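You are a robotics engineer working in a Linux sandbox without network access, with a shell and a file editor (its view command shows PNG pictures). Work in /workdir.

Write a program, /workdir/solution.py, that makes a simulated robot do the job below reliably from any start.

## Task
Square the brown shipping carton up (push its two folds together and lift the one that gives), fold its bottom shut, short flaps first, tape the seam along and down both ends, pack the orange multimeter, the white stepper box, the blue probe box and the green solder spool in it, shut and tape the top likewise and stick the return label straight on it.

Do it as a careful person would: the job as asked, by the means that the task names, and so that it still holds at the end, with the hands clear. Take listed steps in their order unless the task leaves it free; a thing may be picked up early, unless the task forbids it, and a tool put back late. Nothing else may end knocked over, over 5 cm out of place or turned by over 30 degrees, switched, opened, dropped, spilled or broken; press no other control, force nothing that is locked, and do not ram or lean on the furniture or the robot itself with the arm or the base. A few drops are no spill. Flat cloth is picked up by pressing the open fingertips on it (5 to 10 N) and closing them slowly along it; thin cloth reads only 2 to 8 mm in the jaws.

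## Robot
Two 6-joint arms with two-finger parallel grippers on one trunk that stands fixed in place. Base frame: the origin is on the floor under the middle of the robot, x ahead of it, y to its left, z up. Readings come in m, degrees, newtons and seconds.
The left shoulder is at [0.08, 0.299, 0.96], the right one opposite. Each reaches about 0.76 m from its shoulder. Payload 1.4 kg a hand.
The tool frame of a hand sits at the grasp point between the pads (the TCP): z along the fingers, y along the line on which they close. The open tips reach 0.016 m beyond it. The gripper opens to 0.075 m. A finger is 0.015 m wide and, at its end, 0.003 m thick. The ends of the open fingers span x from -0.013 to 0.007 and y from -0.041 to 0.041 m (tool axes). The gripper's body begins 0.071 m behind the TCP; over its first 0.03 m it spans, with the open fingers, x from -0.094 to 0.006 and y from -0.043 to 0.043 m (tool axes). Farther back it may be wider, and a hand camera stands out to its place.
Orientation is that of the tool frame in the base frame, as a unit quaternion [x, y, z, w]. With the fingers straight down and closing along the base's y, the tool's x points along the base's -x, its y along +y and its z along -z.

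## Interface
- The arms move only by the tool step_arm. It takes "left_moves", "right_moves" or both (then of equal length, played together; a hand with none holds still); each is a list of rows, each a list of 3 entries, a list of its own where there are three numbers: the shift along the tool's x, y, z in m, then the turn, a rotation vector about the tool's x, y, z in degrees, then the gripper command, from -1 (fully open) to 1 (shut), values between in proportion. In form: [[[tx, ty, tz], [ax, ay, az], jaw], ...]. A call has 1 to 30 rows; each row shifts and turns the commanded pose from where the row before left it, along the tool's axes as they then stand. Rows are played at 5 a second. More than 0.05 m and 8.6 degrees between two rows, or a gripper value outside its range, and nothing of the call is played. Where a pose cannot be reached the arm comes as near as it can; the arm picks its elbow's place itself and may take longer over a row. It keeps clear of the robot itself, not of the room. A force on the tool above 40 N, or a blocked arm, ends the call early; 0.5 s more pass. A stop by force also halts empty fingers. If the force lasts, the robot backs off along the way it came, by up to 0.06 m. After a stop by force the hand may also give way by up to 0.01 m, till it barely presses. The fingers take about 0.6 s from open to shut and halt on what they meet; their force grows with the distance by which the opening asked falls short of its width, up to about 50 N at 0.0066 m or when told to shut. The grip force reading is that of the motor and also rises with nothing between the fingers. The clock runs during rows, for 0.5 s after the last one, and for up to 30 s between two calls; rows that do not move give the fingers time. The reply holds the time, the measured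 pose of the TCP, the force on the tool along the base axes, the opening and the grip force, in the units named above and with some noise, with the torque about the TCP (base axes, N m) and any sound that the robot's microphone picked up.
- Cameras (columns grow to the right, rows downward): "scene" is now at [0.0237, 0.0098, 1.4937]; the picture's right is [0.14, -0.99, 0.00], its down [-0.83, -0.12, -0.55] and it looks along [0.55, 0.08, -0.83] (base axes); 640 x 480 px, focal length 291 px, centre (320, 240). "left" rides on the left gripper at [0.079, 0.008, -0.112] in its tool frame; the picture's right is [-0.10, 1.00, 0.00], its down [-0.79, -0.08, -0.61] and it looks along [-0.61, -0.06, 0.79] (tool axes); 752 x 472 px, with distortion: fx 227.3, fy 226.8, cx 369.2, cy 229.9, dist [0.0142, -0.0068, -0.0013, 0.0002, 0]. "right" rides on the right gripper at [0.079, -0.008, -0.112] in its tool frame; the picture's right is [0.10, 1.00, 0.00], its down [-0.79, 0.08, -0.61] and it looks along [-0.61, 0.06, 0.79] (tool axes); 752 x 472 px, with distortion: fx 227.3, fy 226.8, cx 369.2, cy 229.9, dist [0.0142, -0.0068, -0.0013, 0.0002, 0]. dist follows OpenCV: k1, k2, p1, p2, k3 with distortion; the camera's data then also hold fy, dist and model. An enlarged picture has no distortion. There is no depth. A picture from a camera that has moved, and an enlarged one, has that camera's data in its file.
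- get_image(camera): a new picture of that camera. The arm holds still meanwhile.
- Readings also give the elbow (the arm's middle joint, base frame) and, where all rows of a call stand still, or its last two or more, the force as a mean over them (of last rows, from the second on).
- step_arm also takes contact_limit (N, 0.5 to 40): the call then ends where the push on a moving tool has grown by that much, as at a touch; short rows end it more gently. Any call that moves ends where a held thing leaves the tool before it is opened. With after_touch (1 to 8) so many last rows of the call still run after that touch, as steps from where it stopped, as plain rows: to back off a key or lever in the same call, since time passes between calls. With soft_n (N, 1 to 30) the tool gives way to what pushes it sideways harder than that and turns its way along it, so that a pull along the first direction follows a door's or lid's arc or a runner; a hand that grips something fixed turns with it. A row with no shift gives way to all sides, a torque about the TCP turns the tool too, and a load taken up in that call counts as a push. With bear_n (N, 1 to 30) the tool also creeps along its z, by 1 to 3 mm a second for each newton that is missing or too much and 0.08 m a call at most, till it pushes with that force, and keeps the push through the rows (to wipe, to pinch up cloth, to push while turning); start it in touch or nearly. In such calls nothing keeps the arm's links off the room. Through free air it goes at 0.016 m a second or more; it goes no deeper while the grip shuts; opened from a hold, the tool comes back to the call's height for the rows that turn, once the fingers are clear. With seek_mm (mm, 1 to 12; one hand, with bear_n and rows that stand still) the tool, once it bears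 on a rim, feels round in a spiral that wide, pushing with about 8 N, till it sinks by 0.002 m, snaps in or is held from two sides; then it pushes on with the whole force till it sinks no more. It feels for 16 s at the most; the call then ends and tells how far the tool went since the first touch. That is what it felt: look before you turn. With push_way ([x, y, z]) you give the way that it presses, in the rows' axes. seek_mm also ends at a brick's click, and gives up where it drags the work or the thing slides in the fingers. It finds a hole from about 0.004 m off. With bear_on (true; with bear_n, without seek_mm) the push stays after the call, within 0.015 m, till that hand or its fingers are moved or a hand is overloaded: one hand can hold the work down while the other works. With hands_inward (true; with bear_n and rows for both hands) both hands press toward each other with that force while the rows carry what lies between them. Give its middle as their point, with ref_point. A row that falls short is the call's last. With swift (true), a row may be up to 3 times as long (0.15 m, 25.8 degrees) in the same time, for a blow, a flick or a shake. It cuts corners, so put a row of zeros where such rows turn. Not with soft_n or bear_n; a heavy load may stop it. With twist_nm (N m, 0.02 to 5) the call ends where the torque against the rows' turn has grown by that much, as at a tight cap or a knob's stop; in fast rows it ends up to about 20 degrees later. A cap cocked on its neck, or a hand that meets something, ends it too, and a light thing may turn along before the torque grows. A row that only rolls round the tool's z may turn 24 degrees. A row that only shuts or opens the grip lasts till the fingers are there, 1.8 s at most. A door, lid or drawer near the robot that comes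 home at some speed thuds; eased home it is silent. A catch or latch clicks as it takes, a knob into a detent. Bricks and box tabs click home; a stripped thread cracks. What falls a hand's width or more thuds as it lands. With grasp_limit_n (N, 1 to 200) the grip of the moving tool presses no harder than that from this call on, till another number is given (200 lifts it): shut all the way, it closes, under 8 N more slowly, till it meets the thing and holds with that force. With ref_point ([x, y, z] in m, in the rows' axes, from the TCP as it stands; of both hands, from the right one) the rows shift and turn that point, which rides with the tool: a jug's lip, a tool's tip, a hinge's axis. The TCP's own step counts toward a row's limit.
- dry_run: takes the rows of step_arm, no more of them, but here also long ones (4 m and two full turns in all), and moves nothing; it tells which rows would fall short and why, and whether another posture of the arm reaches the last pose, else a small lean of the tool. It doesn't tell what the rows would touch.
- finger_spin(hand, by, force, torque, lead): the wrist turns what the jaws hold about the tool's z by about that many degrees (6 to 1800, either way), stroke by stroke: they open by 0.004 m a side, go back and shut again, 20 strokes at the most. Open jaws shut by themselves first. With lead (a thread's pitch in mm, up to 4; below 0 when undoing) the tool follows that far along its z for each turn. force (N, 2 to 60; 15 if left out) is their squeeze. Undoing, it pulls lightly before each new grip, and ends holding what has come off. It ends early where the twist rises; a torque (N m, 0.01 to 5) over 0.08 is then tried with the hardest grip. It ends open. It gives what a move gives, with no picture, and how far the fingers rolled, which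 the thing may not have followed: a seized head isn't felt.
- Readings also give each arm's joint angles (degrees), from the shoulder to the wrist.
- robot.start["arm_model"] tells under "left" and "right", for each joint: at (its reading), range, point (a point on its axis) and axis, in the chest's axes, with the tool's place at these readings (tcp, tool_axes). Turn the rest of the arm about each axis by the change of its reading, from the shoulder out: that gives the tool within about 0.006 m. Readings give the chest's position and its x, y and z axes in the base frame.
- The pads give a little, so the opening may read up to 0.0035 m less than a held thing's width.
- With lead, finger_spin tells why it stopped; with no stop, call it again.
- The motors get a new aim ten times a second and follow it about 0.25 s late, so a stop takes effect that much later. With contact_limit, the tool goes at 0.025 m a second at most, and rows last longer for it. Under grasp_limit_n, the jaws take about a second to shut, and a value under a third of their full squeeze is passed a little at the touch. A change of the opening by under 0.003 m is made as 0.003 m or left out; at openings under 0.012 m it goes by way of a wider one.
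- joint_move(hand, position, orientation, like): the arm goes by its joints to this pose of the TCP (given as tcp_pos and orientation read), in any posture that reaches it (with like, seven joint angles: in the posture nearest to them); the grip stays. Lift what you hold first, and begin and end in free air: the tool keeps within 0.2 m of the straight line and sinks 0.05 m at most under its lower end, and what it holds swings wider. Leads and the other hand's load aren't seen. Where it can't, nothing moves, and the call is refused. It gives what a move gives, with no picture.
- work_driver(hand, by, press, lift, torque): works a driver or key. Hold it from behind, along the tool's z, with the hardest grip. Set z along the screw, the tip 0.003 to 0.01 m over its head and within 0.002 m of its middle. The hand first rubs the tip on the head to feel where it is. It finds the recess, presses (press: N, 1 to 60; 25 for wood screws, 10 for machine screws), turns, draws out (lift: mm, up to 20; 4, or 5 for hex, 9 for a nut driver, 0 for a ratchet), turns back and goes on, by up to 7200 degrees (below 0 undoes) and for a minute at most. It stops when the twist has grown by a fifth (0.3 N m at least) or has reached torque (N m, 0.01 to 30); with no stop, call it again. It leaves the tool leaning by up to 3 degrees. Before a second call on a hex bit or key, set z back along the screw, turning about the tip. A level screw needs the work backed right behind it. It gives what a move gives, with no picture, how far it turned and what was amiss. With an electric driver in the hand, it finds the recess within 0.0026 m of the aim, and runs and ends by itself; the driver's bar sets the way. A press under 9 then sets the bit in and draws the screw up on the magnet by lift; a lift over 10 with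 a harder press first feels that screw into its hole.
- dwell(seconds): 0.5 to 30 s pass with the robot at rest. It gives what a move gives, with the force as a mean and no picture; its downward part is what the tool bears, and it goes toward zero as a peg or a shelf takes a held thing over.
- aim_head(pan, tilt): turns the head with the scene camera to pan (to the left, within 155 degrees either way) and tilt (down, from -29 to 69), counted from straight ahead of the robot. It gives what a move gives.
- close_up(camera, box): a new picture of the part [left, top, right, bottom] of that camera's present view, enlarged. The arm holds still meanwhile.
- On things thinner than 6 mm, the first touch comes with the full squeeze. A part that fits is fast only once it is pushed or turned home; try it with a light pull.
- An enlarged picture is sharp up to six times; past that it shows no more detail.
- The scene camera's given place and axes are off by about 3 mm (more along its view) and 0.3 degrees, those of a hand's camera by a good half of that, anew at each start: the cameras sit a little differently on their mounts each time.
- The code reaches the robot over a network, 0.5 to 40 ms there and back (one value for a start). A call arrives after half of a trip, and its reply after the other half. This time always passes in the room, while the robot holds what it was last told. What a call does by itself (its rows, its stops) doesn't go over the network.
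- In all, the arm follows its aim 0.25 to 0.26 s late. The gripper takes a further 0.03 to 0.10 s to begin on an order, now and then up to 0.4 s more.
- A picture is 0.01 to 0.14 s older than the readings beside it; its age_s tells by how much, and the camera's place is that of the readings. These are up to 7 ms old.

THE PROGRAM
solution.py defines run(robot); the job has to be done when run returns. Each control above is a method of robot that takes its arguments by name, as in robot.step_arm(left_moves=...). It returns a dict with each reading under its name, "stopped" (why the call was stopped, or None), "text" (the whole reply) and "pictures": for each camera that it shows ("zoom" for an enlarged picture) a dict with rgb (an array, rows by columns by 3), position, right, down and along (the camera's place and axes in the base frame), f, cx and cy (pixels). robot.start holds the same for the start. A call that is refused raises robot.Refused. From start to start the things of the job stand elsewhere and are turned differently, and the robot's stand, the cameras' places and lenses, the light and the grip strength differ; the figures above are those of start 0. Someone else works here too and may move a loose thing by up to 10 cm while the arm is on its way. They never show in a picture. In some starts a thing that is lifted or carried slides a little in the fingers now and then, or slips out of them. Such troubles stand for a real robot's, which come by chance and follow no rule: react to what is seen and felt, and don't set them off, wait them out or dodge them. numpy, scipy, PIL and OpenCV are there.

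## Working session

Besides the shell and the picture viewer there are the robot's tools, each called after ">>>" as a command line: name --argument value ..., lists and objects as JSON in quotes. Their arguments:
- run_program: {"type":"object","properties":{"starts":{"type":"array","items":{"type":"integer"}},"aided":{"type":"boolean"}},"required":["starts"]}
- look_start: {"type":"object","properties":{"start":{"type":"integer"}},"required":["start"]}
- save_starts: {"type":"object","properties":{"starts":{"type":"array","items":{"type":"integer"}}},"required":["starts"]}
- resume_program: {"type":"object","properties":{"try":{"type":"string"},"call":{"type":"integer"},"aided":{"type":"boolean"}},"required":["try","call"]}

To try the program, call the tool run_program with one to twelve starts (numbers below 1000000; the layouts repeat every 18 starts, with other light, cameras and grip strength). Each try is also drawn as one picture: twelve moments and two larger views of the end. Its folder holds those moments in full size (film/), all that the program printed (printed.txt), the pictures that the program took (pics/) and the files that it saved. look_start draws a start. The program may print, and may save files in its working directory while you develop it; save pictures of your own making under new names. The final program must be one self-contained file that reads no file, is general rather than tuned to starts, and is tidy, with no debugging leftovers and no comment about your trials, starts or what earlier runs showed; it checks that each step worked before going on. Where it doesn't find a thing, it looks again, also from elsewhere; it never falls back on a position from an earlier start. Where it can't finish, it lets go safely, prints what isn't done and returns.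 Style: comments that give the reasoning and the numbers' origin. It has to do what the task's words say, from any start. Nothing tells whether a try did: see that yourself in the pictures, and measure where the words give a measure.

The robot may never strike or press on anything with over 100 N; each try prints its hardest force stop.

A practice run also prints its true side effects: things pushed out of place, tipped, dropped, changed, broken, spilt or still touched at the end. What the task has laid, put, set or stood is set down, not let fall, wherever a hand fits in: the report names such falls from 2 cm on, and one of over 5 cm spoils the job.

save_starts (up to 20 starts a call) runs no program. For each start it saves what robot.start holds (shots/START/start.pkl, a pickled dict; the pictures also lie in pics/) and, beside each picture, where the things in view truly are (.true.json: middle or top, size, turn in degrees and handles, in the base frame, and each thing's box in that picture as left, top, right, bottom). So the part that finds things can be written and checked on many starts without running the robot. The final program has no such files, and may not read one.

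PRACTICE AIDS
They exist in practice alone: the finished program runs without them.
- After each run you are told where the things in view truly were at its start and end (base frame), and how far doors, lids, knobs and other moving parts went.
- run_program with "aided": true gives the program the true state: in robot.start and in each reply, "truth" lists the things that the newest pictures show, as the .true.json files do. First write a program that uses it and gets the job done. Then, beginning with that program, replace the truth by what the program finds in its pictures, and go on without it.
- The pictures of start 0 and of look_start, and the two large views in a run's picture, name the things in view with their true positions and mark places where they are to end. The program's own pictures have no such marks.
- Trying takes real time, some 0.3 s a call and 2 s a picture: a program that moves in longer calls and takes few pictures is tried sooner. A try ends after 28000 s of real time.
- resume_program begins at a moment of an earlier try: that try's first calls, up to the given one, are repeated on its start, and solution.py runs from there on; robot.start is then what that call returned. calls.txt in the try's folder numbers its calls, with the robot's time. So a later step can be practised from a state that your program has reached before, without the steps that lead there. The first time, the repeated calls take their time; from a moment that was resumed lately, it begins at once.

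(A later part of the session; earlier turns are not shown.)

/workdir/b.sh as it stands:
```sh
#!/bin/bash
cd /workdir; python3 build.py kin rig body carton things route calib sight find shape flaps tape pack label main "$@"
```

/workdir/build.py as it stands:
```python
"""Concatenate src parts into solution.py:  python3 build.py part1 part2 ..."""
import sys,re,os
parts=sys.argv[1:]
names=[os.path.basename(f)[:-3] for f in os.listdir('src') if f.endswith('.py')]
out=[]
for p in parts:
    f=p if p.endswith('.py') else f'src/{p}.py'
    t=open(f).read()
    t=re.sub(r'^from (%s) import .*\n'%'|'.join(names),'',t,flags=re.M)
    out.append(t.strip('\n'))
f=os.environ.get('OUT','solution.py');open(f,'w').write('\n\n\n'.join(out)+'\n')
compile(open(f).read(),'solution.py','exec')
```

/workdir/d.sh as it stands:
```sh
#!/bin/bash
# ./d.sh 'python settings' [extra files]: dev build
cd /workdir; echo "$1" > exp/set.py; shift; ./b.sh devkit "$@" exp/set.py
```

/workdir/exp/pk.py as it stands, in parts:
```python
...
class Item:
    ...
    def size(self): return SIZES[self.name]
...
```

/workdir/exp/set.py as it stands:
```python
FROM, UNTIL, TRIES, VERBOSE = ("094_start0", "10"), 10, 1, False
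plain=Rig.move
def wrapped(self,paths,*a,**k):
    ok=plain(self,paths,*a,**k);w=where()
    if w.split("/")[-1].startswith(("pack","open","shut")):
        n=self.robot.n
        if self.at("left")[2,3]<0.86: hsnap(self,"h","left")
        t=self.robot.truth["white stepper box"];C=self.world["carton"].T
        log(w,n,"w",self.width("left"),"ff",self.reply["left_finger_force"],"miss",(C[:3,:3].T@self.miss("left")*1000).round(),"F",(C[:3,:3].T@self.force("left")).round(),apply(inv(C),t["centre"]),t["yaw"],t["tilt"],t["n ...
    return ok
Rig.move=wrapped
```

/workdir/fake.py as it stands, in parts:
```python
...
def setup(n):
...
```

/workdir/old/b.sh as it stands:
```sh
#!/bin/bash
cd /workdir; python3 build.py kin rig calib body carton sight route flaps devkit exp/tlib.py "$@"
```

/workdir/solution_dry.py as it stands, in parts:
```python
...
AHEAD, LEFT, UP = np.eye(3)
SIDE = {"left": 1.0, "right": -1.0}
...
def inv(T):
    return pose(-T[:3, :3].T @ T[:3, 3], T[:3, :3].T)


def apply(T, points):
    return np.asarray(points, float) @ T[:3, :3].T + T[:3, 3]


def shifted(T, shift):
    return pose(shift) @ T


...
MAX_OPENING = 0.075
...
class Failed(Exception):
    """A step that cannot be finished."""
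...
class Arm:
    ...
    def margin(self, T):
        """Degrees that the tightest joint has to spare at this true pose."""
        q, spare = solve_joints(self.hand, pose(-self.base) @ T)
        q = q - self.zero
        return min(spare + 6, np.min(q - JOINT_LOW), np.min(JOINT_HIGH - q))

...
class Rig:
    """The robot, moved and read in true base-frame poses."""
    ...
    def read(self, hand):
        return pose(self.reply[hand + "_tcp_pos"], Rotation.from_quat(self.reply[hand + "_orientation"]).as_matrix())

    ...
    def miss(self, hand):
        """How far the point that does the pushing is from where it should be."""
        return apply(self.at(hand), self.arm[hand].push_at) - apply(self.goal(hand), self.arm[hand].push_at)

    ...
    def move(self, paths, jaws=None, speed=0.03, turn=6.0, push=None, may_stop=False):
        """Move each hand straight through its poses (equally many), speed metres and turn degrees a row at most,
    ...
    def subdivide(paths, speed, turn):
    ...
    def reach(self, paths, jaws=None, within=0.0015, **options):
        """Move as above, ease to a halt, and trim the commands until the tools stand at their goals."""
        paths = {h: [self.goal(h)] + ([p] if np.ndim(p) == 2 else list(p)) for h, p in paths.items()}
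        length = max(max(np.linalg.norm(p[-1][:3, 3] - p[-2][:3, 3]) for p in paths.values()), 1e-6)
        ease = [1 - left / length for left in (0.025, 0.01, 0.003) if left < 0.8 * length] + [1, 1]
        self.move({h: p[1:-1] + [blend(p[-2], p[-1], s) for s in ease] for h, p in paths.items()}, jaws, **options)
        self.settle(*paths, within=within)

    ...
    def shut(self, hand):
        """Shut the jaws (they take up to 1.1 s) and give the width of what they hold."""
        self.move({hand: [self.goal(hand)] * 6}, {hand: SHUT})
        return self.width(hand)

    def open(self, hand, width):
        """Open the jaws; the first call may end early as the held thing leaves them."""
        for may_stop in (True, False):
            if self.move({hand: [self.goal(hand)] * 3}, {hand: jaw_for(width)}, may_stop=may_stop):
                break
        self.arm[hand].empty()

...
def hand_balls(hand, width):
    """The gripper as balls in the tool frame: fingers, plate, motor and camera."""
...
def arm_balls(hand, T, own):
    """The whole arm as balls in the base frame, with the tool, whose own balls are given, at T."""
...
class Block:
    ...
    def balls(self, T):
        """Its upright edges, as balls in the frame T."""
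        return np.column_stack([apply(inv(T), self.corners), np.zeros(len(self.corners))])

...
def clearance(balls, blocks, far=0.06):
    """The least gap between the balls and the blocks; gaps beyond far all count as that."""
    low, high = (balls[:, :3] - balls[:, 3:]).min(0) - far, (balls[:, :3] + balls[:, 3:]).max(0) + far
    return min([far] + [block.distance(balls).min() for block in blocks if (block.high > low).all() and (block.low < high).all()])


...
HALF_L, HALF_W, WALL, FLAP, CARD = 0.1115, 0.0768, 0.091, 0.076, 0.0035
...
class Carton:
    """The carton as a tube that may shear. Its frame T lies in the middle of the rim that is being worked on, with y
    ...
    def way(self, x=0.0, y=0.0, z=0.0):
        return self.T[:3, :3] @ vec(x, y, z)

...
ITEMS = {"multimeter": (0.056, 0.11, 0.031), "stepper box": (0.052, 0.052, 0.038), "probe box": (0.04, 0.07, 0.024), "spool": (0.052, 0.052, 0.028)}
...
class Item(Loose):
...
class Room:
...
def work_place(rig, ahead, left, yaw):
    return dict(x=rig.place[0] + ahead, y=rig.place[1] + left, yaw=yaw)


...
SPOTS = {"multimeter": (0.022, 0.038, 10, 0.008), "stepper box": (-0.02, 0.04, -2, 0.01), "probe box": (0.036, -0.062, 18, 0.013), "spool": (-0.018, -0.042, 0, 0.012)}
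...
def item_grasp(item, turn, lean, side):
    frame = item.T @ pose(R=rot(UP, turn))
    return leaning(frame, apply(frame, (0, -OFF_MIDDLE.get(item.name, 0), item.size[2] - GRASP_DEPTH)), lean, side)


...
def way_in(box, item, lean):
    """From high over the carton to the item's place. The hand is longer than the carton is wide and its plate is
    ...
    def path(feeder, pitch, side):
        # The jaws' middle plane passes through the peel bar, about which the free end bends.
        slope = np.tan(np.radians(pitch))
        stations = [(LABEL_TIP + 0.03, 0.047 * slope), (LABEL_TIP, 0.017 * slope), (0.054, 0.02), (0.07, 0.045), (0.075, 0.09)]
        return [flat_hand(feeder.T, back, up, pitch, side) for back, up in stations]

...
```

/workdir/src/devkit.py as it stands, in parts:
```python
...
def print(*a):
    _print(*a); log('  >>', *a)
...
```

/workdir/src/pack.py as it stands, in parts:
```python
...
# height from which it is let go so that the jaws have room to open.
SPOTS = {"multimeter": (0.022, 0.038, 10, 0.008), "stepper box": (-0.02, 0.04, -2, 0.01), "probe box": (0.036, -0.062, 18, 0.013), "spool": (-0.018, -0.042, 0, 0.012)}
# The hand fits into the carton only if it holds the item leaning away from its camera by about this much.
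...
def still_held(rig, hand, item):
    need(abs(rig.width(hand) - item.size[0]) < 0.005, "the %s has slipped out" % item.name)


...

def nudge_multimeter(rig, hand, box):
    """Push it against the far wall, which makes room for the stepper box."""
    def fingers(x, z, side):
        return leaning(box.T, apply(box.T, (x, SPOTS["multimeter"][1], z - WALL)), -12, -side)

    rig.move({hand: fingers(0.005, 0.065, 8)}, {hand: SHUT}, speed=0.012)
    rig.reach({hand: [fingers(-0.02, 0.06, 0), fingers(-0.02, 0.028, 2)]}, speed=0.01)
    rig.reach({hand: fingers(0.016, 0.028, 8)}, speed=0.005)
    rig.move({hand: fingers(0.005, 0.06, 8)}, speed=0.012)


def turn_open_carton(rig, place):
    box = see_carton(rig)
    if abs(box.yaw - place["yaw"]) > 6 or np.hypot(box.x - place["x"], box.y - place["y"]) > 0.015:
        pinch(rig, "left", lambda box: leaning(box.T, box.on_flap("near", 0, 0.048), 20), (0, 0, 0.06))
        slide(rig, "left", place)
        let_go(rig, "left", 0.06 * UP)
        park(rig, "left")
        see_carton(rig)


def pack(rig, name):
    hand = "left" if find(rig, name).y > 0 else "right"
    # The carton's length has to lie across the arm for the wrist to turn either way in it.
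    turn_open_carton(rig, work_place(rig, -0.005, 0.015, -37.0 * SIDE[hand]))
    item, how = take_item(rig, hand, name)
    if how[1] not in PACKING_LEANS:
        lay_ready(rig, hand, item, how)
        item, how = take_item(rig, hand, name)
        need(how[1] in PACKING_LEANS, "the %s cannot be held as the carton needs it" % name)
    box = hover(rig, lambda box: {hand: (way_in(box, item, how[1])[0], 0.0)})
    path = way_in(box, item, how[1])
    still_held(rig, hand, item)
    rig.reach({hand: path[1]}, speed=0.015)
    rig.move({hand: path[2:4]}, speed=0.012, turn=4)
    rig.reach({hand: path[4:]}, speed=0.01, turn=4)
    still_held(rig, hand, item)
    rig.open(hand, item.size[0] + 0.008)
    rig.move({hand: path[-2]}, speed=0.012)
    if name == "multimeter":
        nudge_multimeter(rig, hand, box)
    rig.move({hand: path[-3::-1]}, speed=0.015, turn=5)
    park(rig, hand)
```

```bash
cd /workdir && cat src/route.py src/sight.py src/find.py
```

```text
from things import *


def other(hand):
    return "left" if hand == "right" else "right"


class Room:
    """What one arm, and the thing in its hand, has to keep clear of just now."""

    def __init__(self, rig, hand, width=None, skip=()):
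        self.hand, self.arm = hand, rig.arm[hand]
        self.own = np.vstack([hand_balls(hand, rig.width(hand) if width is None else width), self.arm.load])
        self.blocks = [block for name, thing in rig.world.items() if name not in skip for block in thing.blocks()]
        second = other(hand)
        self.second = arm_balls(second, rig.goal(second), np.vstack([hand_balls(second, rig.width(second)), rig.arm[second].load]))

    def gap(self, T):
        balls = arm_balls(self.hand, T, self.own)
        apart = cdist(balls[:, :3], self.second[:, :3]) - balls[:, 3:] - self.second[:, 3]
        return min(clearance(balls, self.blocks), apart.min())


def joint_path(arm, postures):
    """Tool poses along straight lines in joint space, about 0.025 m or 5 degrees apart."""
    path = []
    for a, b in zip(postures, postures[1:]):
        count = 1 + int(np.max(np.abs(b - a) / (3, 3, 3, 5, 5, 6)))
        path += [arm.true_pose(q, 0) for q in np.linspace(a, b, count + 1)[1:]]
    return path


def travel(rig, hand, T, jaw=None, speed=0.045, wanted=0.035):
    """A long way through free air. Tipping the whole arm back about its shoulder lifts the hand over what is in the
    way, and drawing the elbow in takes it round; both are used as little as will do."""
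    arm = rig.arm[hand]
    T = arm.eased(T)
    need(arm.margin(T) > -2, "a pose is out of the %s arm's reach" % hand)
    room = Room(rig, hand)
    start, end = arm.joints_for(arm.goal), arm.joints_for(T)
    ends = room.gap(arm.goal), room.gap(T)
    best = (-np.inf, None)
    for first, last, drawn_in in sorted(product((0, 8, 18, 30), (0, 8, 18, 30), (0, 30)), key=sum):
        vias = [np.clip(q + vec(0, -back - drawn_in, drawn_in, 0, 0, 0), JOINT_LOW + 3, JOINT_HIGH - 3) for q, back in ((start, first), (end, last))]
        path = joint_path(arm, [start, *vias, end])
        score = np.inf
        for P in path:
            # Near either end the gap need only grow with the distance from that end.
            due = min(wanted, *(gap - 0.003 + 0.3 * np.linalg.norm(P[:3, 3] - E[:3, 3]) for gap, E in zip(ends, (arm.goal, T))))
            score = min(score, room.gap(P) - due)
            if score < best[0]:
                break
        if score > best[0]:
            best = (score, path)
        if score >= 0:
            break
    need(best[0] > -0.02, "the %s arm finds no free way" % hand)
    rig.move({hand: best[1]}, None if jaw is None else {hand: jaw}, speed=speed, turn=speed * 180, push={hand: NO_PUSH})


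def parked(hand):
    """High and to the side, out of the head camera's view of the table."""
    return pose((0.24, SIDE[hand] * 0.56, 1.06), axes((0.3, SIDE[hand] * 0.3, -1), (-1, 0, 0)))


def park(rig, *hands):
    for hand in hands:
        if not np.allclose(rig.goal(hand), parked(hand), atol=0.01):
            travel(rig, hand, parked(hand))


def best_way(rig, ways, width=0.0, skip=(), enough=(12, 0.012)):
    """Of the ways (cost, hand, poses, result), the one that best keeps the joints off their limits and the arm off
    other things: a degree or a millimetre short of enough counts as one unit of cost. None if there is none."""
    rooms = {hand: Room(rig, hand, width, skip) for hand in HANDS}
    best = (np.inf, None)
    for cost, hand, poses, result in sorted(ways, key=lambda way: way[0]):
        if cost >= best[0]:
            break
        margin = min(rig.arm[hand].margin(T) for T in poses)
        cost += max(0, enough[0] - margin)
        if margin > 0 and cost < best[0]:
            gap = min(rooms[hand].gap(T) for T in poses)
            cost += 1000 * max(0, enough[1] - gap)
            if gap > 0.002 and cost < best[0]:
                best = (cost, result)
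    return best[1]
from calib import *


def grown(mask, pixels):
    return cv2.dilate(mask.astype(np.uint8), cv2.getStructuringElement(cv2.MORPH_ELLIPSE, (2 * pixels + 1,) * 2)) > 0


def closed(image, pixels):
    return cv2.morphologyEx(image.astype(np.float32), cv2.MORPH_CLOSE, np.ones((2 * pixels + 1,) * 2, np.uint8))


def outline(cam, points):
    return cv2.convexHull(np.round(16 * np.clip(cam.project(points), -5000, 5000)).astype(np.int32))


def painted(cam, marks):
    mask = np.zeros(cam.rgb.shape[:2], np.uint8)
    for block, value in marks:
        cv2.fillConvexPoly(mask, outline(cam, block.corners), value, cv2.LINE_8, 4)
    return mask > 0


def drawn(cam, thing):
    """Where the thing shows its colour; the slots between the carton's flaps are filled in."""
    mask = painted(cam, thing.marks())
    return closed(mask, 7) > 0 if thing.colour == "card" else mask


def in_view(rig, cam):
    """The pixels that no arm, and nothing in a hand, hides."""
    mask = np.ones(cam.rgb.shape[:2], np.uint8)
    for hand in HANDS:
        T, width, load = rig.at(hand), rig.width(hand), rig.arm[hand].load
        balls = arm_balls(hand, T, hand_balls(hand, width))
        depth = apply(inv(cam.T), balls[:, :3])[:, 2]
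        shown = (depth > 0.1) & (np.linalg.norm(cam.T[:3, 3] - T[:3, 3]) > 0.15)
        for centre, radius in zip(cam.project(balls[shown, :3]), (cam.K[0, 0] * (balls[:, 3] + 0.012) / depth)[shown]):
            cv2.circle(mask, tuple(np.round(centre).astype(int).tolist()), int(radius), 0, -1)
        fingers = [[(x + grow, side * (width / 2 + out), z + abs(grow)) for x, z, thick in FINGER for out in (-0.002, thick + 0.003) for grow in (-0.002, 0.002)] for side in (1, -1)]
        plate = list(product((-0.096, 0.008), (-0.046, 0.046), (-0.066, -0.09)))
        for part in fingers + [plate] + [load[:, :3]] * bool(len(load)):
            if apply(inv(cam.T) @ T, part)[:, 2].min() > 0.01:
                cv2.fillConvexPoly(mask, outline(cam, apply(T, part)), 0, cv2.LINE_8, 4)
    return mask > 0


def look_at(rig, point, half):
    """An enlarged head-camera picture that reaches about half metres above and below the point."""
    cam = rig.overview
    height, width = cam.rgb.shape[:2]
    reach = min(height / 2, cam.K[0, 0] * half / apply(inv(cam.T), point)[2]) * vec(width / height, 1)
    centre = np.clip(cam.project(point), reach, vec(width, height) - reach)
    return rig.look("scene", np.r_[centre - reach, centre + reach])


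def carried_over(image, source, cam):
    """An image of one camera as another one in the same place sees it."""
    H = cam.K @ cam.T[:3, :3].T @ source.T[:3, :3] @ np.linalg.inv(source.K)
    return cv2.warpPerspective(image.astype(np.float32), H, cam.rgb.shape[1::-1])


def top_view(cam, centre, half, scale):
    """The picture as if the camera looked straight down, scale metres to a pixel at centre: a thing then keeps its
    size and shape wherever it lies. half is the reach along x and y."""
    view = copy(cam)
    view.T = pose(cam.T[:3, 3], np.column_stack([-LEFT, -AHEAD, -UP]))
    view.K = np.diag([(cam.T[2, 3] - centre[2]) / scale] * 2 + [1.0])
    size = np.round(2 * np.broadcast_to(half, 2)[::-1] / scale).astype(int)
    view.K[:2, 2] = size / 2 - view.project(centre)
    view.rgb = np.empty((size[1], size[0], 3))
    view.rgb = carried_over(cam.rgb, cam, view)
    return view


def tint(rig, cam, colour, scale):
    """How much of the colour each pixel has: about 0 for the bare table and 1 for a thing of that colour."""
    red, green, blue = np.moveaxis(cv2.GaussianBlur(cam.rgb.astype(np.float32), (0, 0), 1.0) / rig.grey.astype(np.float32), -1, 0)
    total = red + green + blue + 0.15
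    if colour == "white":
        return closed(np.minimum(np.minimum(red, green), blue), max(2, round(0.003 / scale))) - 1
    if colour == "foot":
        # The leaflet may stand in shade, but it always is about half again as light as the table just before it.
        rows = round(0.006 / scale)
        return np.clip(2.5 * np.log(np.roll(blue + 0.05, rows, 0) / np.roll(blue + 0.05, -rows, 0)), 0, 1)
    if colour == "card":
        # The card's dark cut edges have no colour of their own.
        card = red - blue > 0.125 * total
        return closed(card | (grown(card, 10) & (total < 0.72 * closed(total, 5))), 7)
    return np.clip({"orange": (red - blue) / 0.45, "blue": (blue - red) / 0.3, "green": (green - np.maximum(red, blue)) / 0.15}[colour] / total, 0, 1.2)


def search(view, tinted, known, guess, yaws, allowed):
    """The place and turn at which the thing's picture correlates best with the known pixels of a top view.
    allowed(x, y) tells where its frame may be."""
    anchor = np.round(view.project(guess.T[:3, 3])).astype(int)
    pixels = np.dstack(np.meshgrid(*map(np.arange, tinted.shape[::-1])))
    shifts = view.at_height(pixels, guess.T[2, 3]) - view.at_height(anchor, guess.T[2, 3])
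    possible = allowed(guess.x + shifts[..., 0], guess.y + shifts[..., 1])
    weight = known.astype(np.float32)
    best = (-np.inf, guess)
    for yaw in yaws:
        shape = drawn(view, replace(guess, yaw=yaw))
        # The thing itself and a rim round it, a fifth as wide as it is.
        around = grown(closed(shape, 25) > 0, int(np.clip(0.2 * np.sqrt(shape.sum()), 5, 12)))
        around[anchor[1], anchor[0]] = True
        left, top, width, height = cv2.boundingRect(around.astype(np.uint8))

        def summed(image, kernel):
            kernel = kernel[top:top + height, left:left + width].astype(np.float32)
            return cv2.filter2D(image, -1, kernel, anchor=(int(anchor[0] - left), int(anchor[1] - top)), borderType=cv2.BORDER_CONSTANT)

        count = summed(weight, around) + 1
        share, mean = summed(weight, shape) / count, summed(weight * tinted, around) / count
        # The small constants keep a faint pattern, or a few pixels of one, from scoring well.
        spread = np.maximum(summed(weight * tinted ** 2, around) / count - mean ** 2, 0) + 0.02
        score = (summed(weight * tinted, shape) / count - share * mean) / np.sqrt(spread * (np.abs(share * (1 - share)) + 0.01))
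        score = np.where(possible, score * np.abs(count / around.sum()) ** 0.3, -1)
        at = np.unravel_index(score.argmax(), score.shape)
        if score[at] > best[0]:
            best = (score[at], replace(guess, x=guess.x + shifts[at][0], y=guess.y + shifts[at][1], yaw=float(yaw)))
    return best[1]


def fit(cam, seen, known, guess, steps, blurs):
    """Change the guess's fields (by about their steps at a time) until its picture covers the seen pixels."""
    size = (seen.shape[1] // 2, seen.shape[0] // 2)

    def soft(mask, blur):
        return cv2.GaussianBlur(cv2.resize((mask * known).astype(np.float32), size, interpolation=cv2.INTER_AREA), (0, 0), blur / 2).ravel()

    def model(x):
        return replace(guess, **{name: getattr(guess, name) + step * value for (name, step), value in zip(steps.items(), x)})

    x = np.zeros(len(steps))
    for blur in blurs:
        target = soft(seen, blur)
        for _ in range(6):
            present = soft(drawn(cam, model(x)), blur)
            slope = np.array([soft(drawn(cam, model(x + e)), blur) - present for e in np.eye(len(x))])
            normal = slope @ slope.T
            change = np.linalg.solve(normal + (0.002 * normal.max() + 1e-6) * np.eye(len(x)), slope @ (target - present))
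            x += np.clip(change, -blur, blur)
            if np.abs(change).max() < 0.03 * blur:
                break
    return model(x)


def rims(shape, band):
    """The pixels about band inside an outline, and those as far outside."""
    depth = cv2.distanceTransform(np.uint8(shape), cv2.DIST_L2, 3) - cv2.distanceTransform(np.uint8(~shape), cv2.DIST_L2, 3)
    return [np.abs(depth - side * band) < band / 2 for side in (1, -1)]


def agreement(shape, seen, known, band):
    """The share of the inner rim that is seen, less that of the outer rim; 0 if most of the outline is hidden."""
    inside, outside = rims(shape, band)
    if min((inside & known).sum() / (inside.sum() + 1), (outside & known).sum() / (outside.sum() + 1)) < 0.25:
        return 0.0
    return float(seen[inside & known].mean() - seen[outside & known].mean())
from sight import *

# Someone may move a thing by 0.1 m.
MOVED_BY = 0.125
PLACE = dict(x=0.002, y=0.002, yaw=1.5)
# An outline that is rightly fitted agrees to 0.7 or more, a wrong one to 0.3 or less.
GOOD_MATCH = 0.55


def hidden_by_others(rig, view, name):
    return painted(view, [(block, 1) for thing in ("carton", "gun") if thing != name and thing in rig.world for block in rig.world[thing].blocks()])


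def spot(rig, cam, name, guess, half, allowed, turn=180):
    """Look for a thing in a picture, within half (along x and y) of the guess and turned by up to turn from it.
    Gives it with the agreement of its outline."""
    free = in_view(rig, cam)

    def prepared(thing, half, scale):
        top = max(block.corners[:, 2].max() for block, _ in thing.marks())
        view = top_view(cam, (thing.x, thing.y, min(top, TABLE + FEEDER_HEIGHT)), half, scale)
        known = carried_over(free, cam, view) > 0.99
        return view, tint(rig, view, thing.colour, scale), ~grown(~known | hidden_by_others(rig, view, name), 3)

    reach = 0.02 + max(np.linalg.norm(block.corners[:, :2] - (guess.x, guess.y), axis=1).max() for block, _ in guess.marks())
    turn = min(turn, guess.turns / 2)
    thing = search(*prepared(guess, np.add(half, reach), 0.002), guess, guess.yaw + np.unique(np.linspace(-turn, turn, 1 + 2 * max(6, int(turn / 9)))), allowed)
    view, tinted, known = prepared(thing, reach, 0.0008)
    shape = drawn(view, thing)
    known &= grown(shape, 14)
    inside, outside = [tinted[part & known] for part in (shape, ~shape)]
    if min(len(inside), len(outside)) < 100 or np.median(inside) - np.median(outside) < 0.2:
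        return thing, 0.0
    seen = tinted > (np.median(inside) + np.median(outside)) / 2
    thing = fit(view, seen, known, thing, PLACE, (8, 4, 2))
    return thing, agreement(drawn(view, thing), seen, known, 6 if name == "carton" else 3)


def near(thing):
    return lambda x, y: np.hypot(x - thing.x, y - thing.y) < MOVED_BY


def on_table(rig, x, y, margin=0.0):
    return (x > rig.table_edge + margin) & (x < 0.8) & (y > rig.table_sides[0] + margin) & (y < rig.table_sides[1] - margin)


def same_place(a, b, within=0.012):
    return np.hypot(a.x - b.x, a.y - b.y) < within and abs(a.yaw - b.yaw) < 6


def survey_table(rig):
    """The table's colour and its edges, from the head camera's whole view."""
    view = top_view(rig.overview, (0.45, 0, TABLE), (0.3, 0.75), 0.002)
    x, y = [view.at_height(np.outer(np.arange(count), way), TABLE)[:, axis] for axis, count, way in ((0, len(view.rgb), (0, 1)), (1, view.rgb.shape[1], (1, 0)))]
    # The bluer half of what lies before the robot is nearly all table.
    pixels = view.rgb[(x > 0.38) & (x < 0.62)][:, np.abs(y - 0.04) < 0.42].reshape(-1, 3)
    blueness = pixels[:, 2] / (pixels.sum(1) + 1)
    rig.grey = np.median(pixels[blueness > np.median(blueness)], axis=0)
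    light = np.minimum((view.rgb / rig.grey).min(-1), 0.7)
    # The floor before the table is dark, and so are the gaps between it and the benches on either side.
    across = np.median(light[:, np.abs(y) < 0.4], axis=1)
    rig.table_edge = x[3:-3][np.argmax((across[:-6] - across[6:]) * (x[3:-3] < 0.45))]
    along = np.percentile(light[(x > rig.table_edge + 0.02) & (x < rig.table_edge + 0.35)], 75, axis=0)[None]
    gap = (closed(along, 8) - along)[0]
    rig.table_sides = [y[np.argmax(gap * (np.abs(side * y - 0.48) < 0.16))] for side in (-1, 1)]
    # The benches hold other work, up to 0.075 m high and from 0.03 m beyond the table.
    benches = [Block("bench", pose((0.7, edge + side * 0.23, TABLE)), (0.8, 0.4, 0.15)) for side, edge in zip((-1, 1), rig.table_sides)]
    rig.world.update(table=Fixed(Block("table", pose((0.7, 0, TABLE - 0.05)), (0.9, 3.0, 0.1))), benches=Fixed(*benches),
                     trunk=Fixed(Block("arms' plate", pose((0, 0, 0.8)), (0.33, 0.76, 0.19))))


def see_again(rig, name, cam=None):
    """Look for a thing round where it was. Tells whether it is there."""
    guess = rig.world[name]
    cam = cam or look_at(rig, guess.T[:3, 3], 0.26 if name == "gun" else 0.18)
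    thing, agrees = spot(rig, cam, name, guess, MOVED_BY, near(guess), 45 if name in ("gun", "feeder") else 180)
    if agrees > GOOD_MATCH:
        rig.world[name] = thing
    return agrees > GOOD_MATCH


def views_of_table(rig):
    """Pictures of the whole table, each with the point that it looks at: from the head, then from the hands."""
    for y in (0.36, -0.34, 0.02):
        yield vec(0.5, y, TABLE), look_at(rig, vec(0.48, y, TABLE), 0.28)
    for hand, y in product(HANDS, (0.36, 0.12)):
        if rig.arm[hand].held is None:
            travel(rig, hand, pose((0.36, SIDE[hand] * y, 1.05), axes((0.9, 0, -1), UP)), OPEN)
            yield vec(0.5, SIDE[hand] * y, TABLE), rig.look(hand)
            park(rig, hand)


def find_anywhere(rig, name, guess, allowed, turn=180):
    best = (GOOD_MATCH, None)
    for count, (centre, cam) in enumerate(views_of_table(rig)):
        thing, agrees = spot(rig, cam, name, replace(guess, x=centre[0], y=centre[1]), 0.27, allowed, turn)
        best = max(best, (agrees, thing), key=lambda pair: pair[0])
        if best[1] and count >= 2:
            park(rig, *HANDS)
            rig.world[name] = best[1]
            return best[1]
    raise Failed("the %s is not to be seen" % name)


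def find(rig, name):
    """A loose thing's place from the head camera: where it was last, or else anywhere on the table."""
    if name not in rig.world or not see_again(rig, name):
        park(rig, *HANDS)
        rig.world.pop(name, None)
        guess = Item(0, 0, 0, name, ITEMS[name]) if name in ITEMS else {"gun": Gun, "feeder": Feeder}[name](0, 0, 0)
        find_anywhere(rig, name, guess, lambda x, y: on_table(rig, x, y, -0.02))
    return rig.world[name]


def look_round(rig):
    """Bring the places of the loose things up to date, as far as they are in view."""
    for side in (1, -1):
        names = [name for name in (*ITEMS, "gun", "feeder") if name in rig.world and side * rig.world[name].y > 0]
        if names:
            cam = look_at(rig, vec(0.48, side * 0.35, TABLE), 0.28)
            for name in names:
                see_again(rig, name, cam)


def come_over(rig, hand, name, above, width):
    """Bring the open hand to the pose above(thing) and look again from there, since the thing may have been moved."""
    rig.arm[hand].push_at, unseen = TIP, None
    for _ in range(4):
        thing = rig.world[name]
        travel(rig, hand, above(thing), jaw_for(width))
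        rig.settle(hand)
        # The hand's camera sees the label at too flat an angle to measure it well.
        if name == "feeder" and see_again(rig, name) or see_again(rig, name, rig.look(hand)):
            if same_place(thing, rig.world[name]):
                return rig.world[name]
        elif unseen and same_place(thing, unseen):
            return thing
        else:
            unseen = thing
            park(rig, hand)
            find(rig, name)
    raise Failed("the %s does not stay in its place" % name)


def carton_picture(rig, box, half):
    """A picture round the carton, its card pixels, and those pixels that can tell anything about it."""
    cam = look_at(rig, box.T[:3, 3] - box.way(z=WALL / 2), half)
    alike = [(block, 1) for name in ("gun", "multimeter") if name in rig.world for block in rig.world[name].blocks()]
    known = in_view(rig, cam) & ~grown(painted(cam, alike), 6) & (carried_over(rig.drawings, rig.overview, cam) < 0.3)
    return cam, tint(rig, cam, "card", None) > 0, known


def fit_carton(picture, guess, loose=(), widely=False):
    cam, seen, known = picture
    if widely:
        view = top_view(cam, guess.T[:3, 3], 0.36, 0.0025)
        guess = search(view, carried_over(seen, cam, view), carried_over(known, cam, view) > 0.99, guess, guess.yaw + np.arange(-30, 31, 10), near(guess))
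    box = fit(cam, seen, known, guess, dict(x=0.002, y=0.002, yaw=1.0) | dict.fromkeys(loose, 2.0), (16, 8, 4, 2))
    return agreement(drawn(cam, box), seen, known, 5), box


def see_carton(rig, *loose, otherwise=None):
    """Measure the carton's place and the named other fields; it may be lying as otherwise says instead."""
    guesses = [rig.world["carton"]] + [otherwise] * bool(otherwise)
    for widely, enough in ((False, 0.8), (True, 0.7), (True, 0.55)):
        picture = carton_picture(rig, guesses[0], 0.3 if widely else 0.19)
        agrees, box = max((fit_carton(picture, guess, loose, wide) for guess in guesses for wide in {False, widely}), key=lambda pair: pair[0])
        if agrees > enough:
            rig.world["carton"] = fit_carton(carton_picture(rig, box, 0.19), box, loose)[1] if widely else box
            return rig.world["carton"]
        if widely:
            park(rig, *[hand for hand in HANDS if rig.is_free(hand)])
    raise Failed("the carton is not to be seen as it should be")


def carton_moved(rig):
    """With hands hovering over it, only a clearly better fit elsewhere counts."""
    box = rig.world["carton"]
    picture = cam, seen, known = carton_picture(rig, box, 0.26)
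    agrees = agreement(drawn(cam, box), seen, known, 5)
    if agrees > 0.65:
        return False
    better, moved = fit_carton(picture, box, widely=True)
    if better < max(0.65, agrees + 0.2) or same_place(box, moved, 0.008):
        return False
    rig.world["carton"] = moved
    return True
```

```bash
cd /workdir && cat tm1.py; grep -n "see\|==" runs/094_start0/log.txt | tail -12 | cut -c1-200; grep -n "def work_place" -A8 src/*.py; grep -n "def hover" -A22 src/shape.py
```

```text
from fake import *
def quick_travel(rig,hand,T,jaw=None,**k):
    rig.arm[hand].goal=rig.arm[hand].eased(T);rig.arm[hand].push=NO_PUSH
    if jaw is not None and jaw!=rig.arm[hand].jaw: rig.arm[hand].jaw=jaw;rig.w[hand]=(1-jaw)*0.0375
G['travel']=quick_travel;G['gun_rest']=lambda rig:Gun(0.36,-0.38,62)
import fake;fake.travel=quick_travel
def margins(place,lim=9):
    g=setup(18);g.quick=True;g.lim=lim;g.place=place
    for k in list(g.world):
        if k in ITEMS: del g.world[k]
    g.world['gun']=Gun(0.36,-0.38,62);g.world['carton']=Carton(place[0]-0.015,place[1]+0.03,0);g.world['leaflet'].x=0.9
    for name,step in job()[4:]:
        if name.startswith(('pack','put','stick')): continue
        g.step=name[:16]
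        try: step(g)
        except Failed as e: print('FAILED',name,e);break
    by={}
    for (a,b,c),v in g.notes.items():
        if ' J' in c: by.setdefault(a,[]).append(f'{b}:{c}={v:.0f}')
    print(place,'\n'+'\n'.join(f'  {a}: '+', '.join(v) for a,v in by.items()))
if __name__=='__main__':
    for p in ((0.445,-0.03),(0.47,-0.03)): margins(p)
4:    see 428 tip_over:1525/see_carton:2220 (0.457 -0.018 0.4) sk2.5 lying f0 n0 -> (0.456 -0.017 -0.4) sk2.5 lying f0 n0 | [0.457, -0.017, 0.895] y-91 t180 
12:== 8 stand it on its bottom [call 429 t 800]
13:    see 432 stand_up:1448/see_carton:2220 (0.456 -0.017 -0.4) sk2.5 lying f0 n0 -> (0.456 -0.018 -0.6) sk2.6 lying f0 n0 | [0.457, -0.017, 0.895] y-91 t180 
14:    see 449 stand_up:1462/see_carton:2220 (0.430 0.000 0.0) sk2.6 f0 n0 -> (0.426 0.004 -0.2) sk2.8 f0 n0 | [0.503, 0.004, 0.787] y-90 t90 
16:== 9 pack the multimeter [call 450 t 846]
17:    see 454 turn_open_carton:1911/see_carton:2220 (0.426 0.004 -0.2) sk2.8 f0 n0 -> (0.426 0.004 -0.3) sk2.8 f0 n0 | [0.503, 0.004, 0.787] y-90 t90 
18:    see 468 slide:1279/see_carton:2220 (0.440 -0.015 -37.0) sk2.8 f0 n0 -> (0.440 -0.016 -37.3) sk2.8 f0 n0 | [0.502, -0.062, 0.788] y-127 t90 BB=90 LB=90 LW=88 
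19:    see 474 turn_open_carton:1917/see_carton:2220 (0.440 -0.016 -37.3) sk2.8 f0 n0 -> (0.440 -0.016 -37.2) sk2.8 f0 n0 | [0.502, -0.063, 0.787] y-127 t90 
21:== 10 pack the stepper box [call 512 t 956]
22:    see 516 turn_open_carton:1911/see_carton:2220 (0.440 -0.016 -37.2) sk2.8 f0 n0 -> (0.440 -0.016 -37.3) sk2.8 f0 n0 | [0.502, -0.063, 0.787] y-127 t90 
24:== 11 pack the probe box [call 544 t 1011]
25:    see 548 turn_open_carton:1911/see_carton:2220 (0.440 -0.016 -37.3) sk2.8 f0 n0 -> (0.438 -0.015 -38.1) sk2.8 f0 n0 | [0.5, -0.062, 0.787] y-128 t90 
src/shape.py:10:def work_place(rig, ahead, left, yaw):
src/shape.py-11-    return dict(x=rig.place[0] + ahead, y=rig.place[1] + left, yaw=yaw)
src/shape.py-12-
src/shape.py-13-
src/shape.py-14-def tumble_place(rig):
src/shape.py-15-    """Where the carton is turned over: far enough out for level hands, short of the leaflet."""
src/shape.py-16-    return dict(x=min(0.5, rig.world["leaflet"].x - 0.1), y=-0.02, yaw=0.0)
src/shape.py-17-
src/shape.py-18-
33:def hover(rig, plan):
34-    """Bring the hands to the poses and openings that plan(carton) gives. The carton may be moved meanwhile."""
35-    for _ in range(4):
36-        poses = plan(rig.world["carton"])
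37-        for hand, (T, width) in poses.items():
38-            rig.arm[hand].push_at = TIP
39-            travel(rig, hand, T, jaw_for(width))
40-        if not carton_moved(rig):
41-            return rig.world["carton"]
42-        park(rig, *poses)
43-        see_carton(rig)
44-    raise Failed("the carton does not stay in its place")
45-
46-
47-def pinch(rig, hand, grasp, back, opening=0.04):
48-    """Take a flap between the jaws at grasp(carton), coming in against back (in the carton's axes)."""
49-    box = hover(rig, lambda box: {hand: (shifted(grasp(box), box.way(*back)), opening)})
50-    rig.reach({hand: grasp(box)}, speed=0.015)
51-    need(0.0012 < rig.shut(hand) < 0.006, "the %s hand has missed its flap" % hand)
52-    return box
53-
54-
55-def let_go(rig, hand, back, opening=0.03):
```

```bash
cd /workdir && cat fake.py | head -70 && cat > tp1.py <<'E'
from fake import *
def evaluate(name, spot, hand, extra=0.010, leans=(-14,), places=((0.445,-0.03),(0.47,-0.03))):
    SPOTS[name]=spot; out=[]
    for place in places:
      for lean in leans:
        g=setup(18); g.place=place
        box=Carton(**work_place(g,-0.005,0.015,-37.0*SIDE[hand]),under=90)
        item=Item(0,0,0,name,ITEMS[name]); path=way_in(box,item,lean)
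        fine=Rig.subdivide({hand:path},0.006,2)[0][hand]
        load=np.vstack([b.balls(item_grasp(item,0,lean,0)) for b in item.blocks()])
        blocks=[b for b in box.blocks() if 'lower' not in b.name]
        def gap(T,w,ld,which): 
            return clearance(arm_balls(hand,T,np.vstack([hand_balls(hand,w)]+[load]*ld)),[b for b in blocks if which in b.name])
        res=[min(gap(T,item.size[0],1,w) for T in fine) for w in('wall','flap')]+[min(gap(T,item.size[0]+extra,0,w) for T in fine) for w in ('wall','flap')]
        L=apply(inv(box.T)@path[-1],load[:,:3]); low=L[L[:,2].argmin()]
        out.append(f"in w{res[0]*1000:.0f} f{res[1]*1000:.0f} out w{res[2]*1000:.0f} f{res[3]*1000:.0f} J{min(g.arm[hand].margin(T) for T in fine):.0f}")
    print(name,spot,'|'.join(out),'low x%.0f z%.0f'%(low[0]*1000,(low[2]+WALL-2*CARD)*1000),'x %.0f..%.0f'%(L[:,0].min()*1000,L[:,0].max()*1000))
if __name__=='__main__':
    for s in ((0.022,0.038,10,0.008),(0.03,0.038,16,0.01),(0.034,0.038,20,0.011),(0.038,0.038,20,0.011),(0.04,0.038,24,0.012)): evaluate('multimeter',s,'left')
    for s in ((-0.02,0.04,-2,0.01),(-0.024,0.04,-6,0.01),(-0.028,0.04,-10,0.01),(-0.024,0.03,-6,0.01)): evaluate('stepper box',s,'left')
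    for s in ((0.036,-0.062,18,0.013),): evaluate('probe box',s,'left')
    for s in ((-0.018,-0.042,0,0.012),(-0.022,-0.042,-4,0.012)): evaluate('spool',s,'right')
E
OUT=solution_dry.py ./b.sh && python3 tp1.py
```

```text
"""dry run of the whole job on true layouts: python3 fake.py [starts]"""
import sys,time,traceback
from tf1 import true,Still,data,NAMES,np
exec(open('/workdir/solution_dry.py').read(),G:={'__name__':'dry'})
globals().update({k:v for k,v in G.items() if not k.startswith('__')})
import tf1
def conv(t):
    k=type(t).__name__;return G[k](**t.__dict__)
class Fake(Rig):
    quick=False;lim=4
    def __init__(s):
        s.arm={h:Arm(h,parked(h)) for h in HANDS};s.world={};s.gun_home=None;s.w=dict.fromkeys(HANDS,0.075);s.notes={};s.step='';s.offset=np.zeros(3)
    def at(s,h): return s.goal(h)
    def width(s,h): return s.w[h]
    def miss(s,h): return np.zeros(3)
    def settle(s,*a,**k): pass
    def rec(s,key,v,lim):
        if v<lim:
            f=[x.name+str(x.lineno) for x in traceback.extract_stack() if x.filename=='<string>' and x.name not in('reach','press','open','attempt','<lambda>')]
            k=(s.step,'/'.join(f[-2:]),key);s.notes[k]=min(v,s.notes.get(k,99))
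    def move(s,paths,jaws=None,speed=0.03,turn=6.0,push=None,may_stop=False):
        paths={h:[p] if np.ndim(p)==2 else list(p) for h,p in paths.items()}
        for h,j in (jaws or {}).items():
            if j!=s.arm[h].jaw: s.arm[h].jaw=j;s.w[h]=(1-j)*0.0375
        free=any(x.name in('travel','let_go','lift_off') for x in traceback.extract_stack())
        fine,_=s.subdivide({h:[s.goal(h)]+paths[h] for h in paths},0.03,10)
        for i in range(len(next(iter(fine.values())))):
            for h in fine: s.arm[h].goal=s.arm[h].eased(fine[h][i])
            for h in fine:
                T=s.goal(h);m=s.arm[h].margin(fine[h][i]);q=s.arm[h].joints_for(fine[h][i]);j=1+np.argmin(np.minimum(q-JOINT_LOW,JOINT_HIGH-q))
                if not free: s.rec(h[0]+f' J{j}'+('!' if not s.is_free(h) or push and h in push and np.any(push[h]) else ''),m,s.lim if not s.is_free(h) or push else -5)
                if s.quick: continue
                r=Room(s,h);b=arm_balls(h,T,r.own)
                s.rec(h[0]+' arm',1000*(cdist(b[:,:3],r.second[:,:3])-b[:,3:]-r.second[:,3]).min(),4)
                for name,th in s.world.items():
                    if name not in('carton','table',getattr(s,'target',None)): s.rec(h[0]+' '+name,1000*clearance(b,th.blocks()),3)
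        for h in paths:
            if push and h in push: s.arm[h].push=np.reshape(push[h],(-1,3))[-1].astype(float)
        return True
    def shut(s,h):
        s.arm[h].jaw=SHUT;t=getattr(s,'target',None);s.w[h]=ITEMS[t][0] if t in ITEMS else 0.022 if t=='gun' else 0.0 if t=='feeder' else 0.0025;return s.w[h]
def see_carton(rig,*loose,otherwise=None):
    box=rig.world['carton'];rig.target=None
    for name,th in rig.world.items():
        if name not in('carton','table'): rig.rec('carton-'+name,1000*apart(box,th.blocks()),4)
    rig.rec('carton edge',1000*(box.x-rig.table_edge),70)
    return box
def come_over(rig,hand,name,above,width):
    rig.target=None;th=rig.world[name];travel(rig,hand,above(th),jaw_for(width));rig.target=name;return th
_slide=G['slide']
def slide(rig,hand,place):
    box=rig.world['carton']
    for sh in (0.25,0.5,0.75):
        for name,th in rig.world.items():
            if name not in('carton','table'): rig.rec('slide-'+name,1000*apart(between(box,place,sh),th.blocks()),4)
    return _slide(rig,hand,place)
G.update(see_carton=see_carton,carton_moved=lambda rig:False,find=lambda rig,n:rig.world[n],come_over=come_over,slide=slide,look_round=lambda rig:None,
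         see_held_label=lambda rig,*a:np.eye(4),see_held_gun=lambda rig:rig.arm['right'].grasp,label_turn=lambda rig:0.0,tape_seen=lambda rig:True,print=lambda *a:None,in_carton=lambda *a:True)
def setup(n):
    D=data(n);st=Still(D);tf1.survey_table(st);g=Fake();T=D['truth']
    g.overview=G['Camera'].__new__(G['Camera']);g.overview.__dict__.update(D['overview'].__dict__);survey_table(g)
    g.table_edge=round(g.table_edge/0.05)*0.05-0.004
    for name in NAMES:
        t=true(T,name)
        if t is None: t=tf1.spot(st,D['tiles'][1],'leaflet',tf1.Leaflet(0.5,0.02,0),0.27,lambda x,y:tf1.on_table(st,x,y,0.25),15)[0]
        if name=='gun': t.x+=0.004;t.y+=0.003
        t.x-=0.004;g.world[name]=conv(t)
    f=T['brown shipping carton'];c=vec(*f['centre'])+rot(UP,f['yaw']+90)@vec(0,-0.0768,0)
    g.world['carton']=Carton(c[0]-0.004,c[1],f['yaw']+90,-88,lying=True);choose_place(g);return g
def dry(n,only=None):
multimeter (0.022, 0.038, 10, 0.008) in w12 f10 out w7 f7 J31|in w12 f10 out w7 f7 J28 low x-3 z3 x -8..53
multimeter (0.03, 0.038, 16, 0.01) in w10 f10 out w6 f5 J35|in w10 f10 out w6 f5 J32 low x8 z3 x -1..62
multimeter (0.034, 0.038, 20, 0.011) in w9 f10 out w6 f5 J37|in w9 f10 out w6 f5 J34 low x14 z2 x 3..66
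multimeter (0.038, 0.038, 20, 0.011) in w5 f6 out w3 f1 J36|in w5 f6 out w3 f1 J34 low x18 z2 x 7..70
multimeter (0.04, 0.038, 24, 0.012) in w3 f8 out w1 f4 J36|in w3 f8 out w1 f4 J34 low x21 z2 x 9..72
stepper box (-0.02, 0.04, -2, 0.01) in w9 f9 out w4 f4 J20|in w9 f9 out w4 f4 J15 low x5 z9 x -47..6
stepper box (-0.024, 0.04, -6, 0.01) in w8 f1 out w4 f1 J13|in w8 f2 out w4 f2 J6 low x-1 z7 x -52..3
stepper box (-0.028, 0.04, -10, 0.01) in w9 f-7 out w5 f-7 J5|in w9 f-6 out w5 f-6 J-11 low x-7 z6 x -58..0
stepper box (-0.024, 0.03, -6, 0.01) in w8 f1 out w4 f1 J12|in w8 f2 out w4 f2 J5 low x-1 z7 x -52..3
probe box (0.036, -0.062, 18, 0.013) in w13 f6 out w9 f6 J30|in w13 f6 out w9 f6 J32 low x20 z7 x 13..58
spool (-0.018, -0.042, 0, 0.012) in w9 f7 out w4 f4 J30|in w9 f8 out w4 f4 J27 low x-28 z12 x -44..8
spool (-0.022, -0.042, -4, 0.012) in w8 f-1 out w3 f-1 J24|in w8 f-1 out w3 f-1 J20 low x3 z10 x -49..5
```

```bash
cd /workdir && python3 - <<'E'
import re
p='src/pack.py'; s=open(p).read()
s=s.replace('"multimeter": (0.022, 0.038, 10, 0.008)','"multimeter": (0.034, 0.038, 20, 0.011)')
a=s.index('def nudge_multimeter'); b=s.index('def turn_open_carton')
s=s[:a]+'''def set_down(rig, hand, item, above, place, aside):
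    """Lower the item and let it go. If it lands on a neighbour, it is tried a little further aside."""
    for shift in (0.0, 0.005, 0.01):
        rig.reach({hand: shifted(above, shift * aside)}, speed=0.01, turn=4)
        rig.move({hand: [shifted(place, shift * aside)] * 3}, speed=0.006)
        if rig.miss(hand)[2] < 0.009:
            break
    still_held(rig, hand, item)
    for extra in (0.01, 0.02):
        rig.open(hand, min(MAX_OPENING, item.size[0] + extra))
        rig.move({hand: shifted(above, shift * aside)}, speed=0.008)
        # A tilted item may stick between the open jaws.
        if rig.shut(hand) < 0.005:
            return
        rig.move({hand: shifted(place, shift * aside + 0.008 * UP)}, speed=0.006)
    raise Failed("the %s sticks in the hand" % item.name)


'''+s[b:]
a=s.index("    rig.reach({hand: path[4:]}, speed=0.01, turn=4)"); b=s.index("    rig.move({hand: path[-3::-1]}")
s=s[:a]+"    set_down(rig, hand, item, *path[4:], box.way(x=np.sign(SPOTS[name][0])))\n"+s[b:]
open(p,'w').write(s)
E
./d.sh 'FROM, UNTIL, TRIES, VERBOSE = ("094_start0","9"), 12, 1, False; trace_local("set_down")'; tail -22 src/pack.py | head -8; cat last.sh
```

```text
        let_go(rig, "left", 0.06 * UP)
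        park(rig, "left")
        see_carton(rig)


def pack(rig, name):
    hand = "left" if find(rig, name).y > 0 else "right"
    # The carton's length has to lie across the arm for the wrist to turn either way in it.
#!/bin/bash
# show the log of the last run and make a montage of its snaps
d=$(ls -d /workdir/runs/* | tail -1); echo $d; cat $d/log.txt; tail -5 $d/printed.txt
cd /workdir; rm -f pics/m.png; f=$(ls -tr $d/s_*.png 2>/dev/null | sort); [ -n "$f" ] && python3 mont.py pics/m.png ${1:-3} ${2:-0.7} $f
```

>>> resume_program --try "094_start0" --call 450 --aided true

```text
start 0: the program ran to its end; ended at 1118 s after 152 calls; force stops 0; side effects: none; picture: runs/096_start0/film.png
truly, at the start (base frame, m): brown shipping carton middle [0.487, 0.125, 0.742], turned -90.0 degrees; orange multimeter middle [0.372, 0.333, 0.755], turned 164.0 degrees; brown shipping carton inside top [0.447, 0.125, 0.818], turned -90.0 degrees; white stepper box middle [0.362, 0.445, 0.759], turned -40.0 degrees; blue probe box middle [0.495, 0.316, 0.752], turned -167.0 degrees; green solder spool middle [0.492, -0.36, 0.754], turned -75.0 degrees; return label middle [0.597, 0.36, 0.815], turned -90.0 degrees; brown shipping carton back bottom flap middle [0.403, -0.025, 0.751], turned to 0.0 degrees (shut 90.0, open 0.0); brown shipping carton left bottom flap middle [0.407, 0.16, 0.748], turned to 0.0 degrees (shut 90.0, open 0.0); brown shipping carton front bottom flap middle [0.403, 0.125, 0.742], turned to 0.0 degrees (shut 90.0, open 0.0); brown shipping carton back wall middle [0.487, -0.025, 0.751], turned to 178.0 degrees (shut 90.0, open 0.0); brown shipping carton left wall middle [0.487, 0.16, 0.748], turned to 2.0 degrees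 (shut 90.0, open 0.0); brown shipping carton left top flap middle [0.567, 0.16, 0.748], turned to 0.0 degrees (shut 90.0, open 0.0); brown shipping carton back top flap middle [0.571, -0.025, 0.751], turned to 0.0 degrees (shut 90.0, open 0.0); white sleeve middle [0.399, 0.586, 0.762], turned 90.0 degrees; label feeder middle [0.623, 0.36, 0.777], turned -90.0 degrees
truly, at the end (base frame, m): brown shipping carton middle [0.505, 0.033, 0.787], turned -54.0 degrees; orange multimeter middle [0.449, 0.039, 0.763], turned -144.0 degrees; brown shipping carton inside top [0.443, -0.012, 0.748], turned -54.0 degrees; white stepper box middle [0.403, 0.007, 0.766], turned -54.0 degrees; blue probe box middle [0.512, -0.041, 0.759], turned 36.0 degrees; green solder spool middle [0.492, -0.36, 0.754], turned -75.0 degrees; return label middle [0.597, 0.36, 0.815], turned -90.0 degrees; digit tube middle [0.509, -0.519, 0.778], turned -95.0 degrees; digit tube middle [0.457, -0.519, 0.778], turned -82.0 degrees; blue tape gun middle [0.327, -0.256, 0.769], turned -72.0 degrees; tube rack middle [0.483, -0.565, 0.748], turned -90.0 degrees; brown shipping carton right top flap middle [0.51, -0.105, 0.867], turned to -0.0 degrees (shut 90.0, open 0.0); brown shipping carton right wall middle [0.51, -0.106, 0.788], turned to 87.5 degrees (shut 90.0, open 0.0); digit tube middle [0.457, -0.611, 0.778], turned -65.0 degrees; brown shipping carton right bottom flap middle [0.486, -0.076, 0.746], turned to 89.7 degrees (shut 90.0, open 0.0); brown shipping carton back top flap middle [0.384, -0.063, 0.871], turned to -0.8 degrees (shut 90.0, open 0.0)
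truly, parts that move: brown shipping carton back bottom flap turns from 90 (shut) to 0 (open) degrees: 0 at the start, 0 to 90.3 on the way, 89.9 at the end; brown shipping carton left bottom flap turns from 90 (shut) to 0 (open) degrees: 0 at the start, 0 to 90 on the way, 89.7 at the end; brown shipping carton front bottom flap turns from 90 (shut) to 0 (open) degrees: 0 at the start, 0 to 90.3 on the way, 90 at the end; brown shipping carton back wall turns from 90 (shut) to 0 (open) degrees: 178 at the start, 92.5 to 178 on the way, 92.5 at the end; brown shipping carton left wall turns from 90 (shut) to 0 (open) degrees: 2 at the start, 2 to 87.5 on the way, 87.5 at the end; brown shipping carton left top flap turns from 90 (shut) to 0 (open) degrees: 0 at the start, 0 to 0 on the way, 0 at the end; brown shipping carton back top flap turns from 90 (shut) to 0 (open) degrees: 0 at the start, -1 to 1.3 on the way, -0.8 at the end; brown shipping carton right bottom flap turns from 90 (shut) to 0 (open) degrees: 90 at the start, 89.7 to 90 on the way, 89.7 at the end
mishap: the spool does not stay in its place
```

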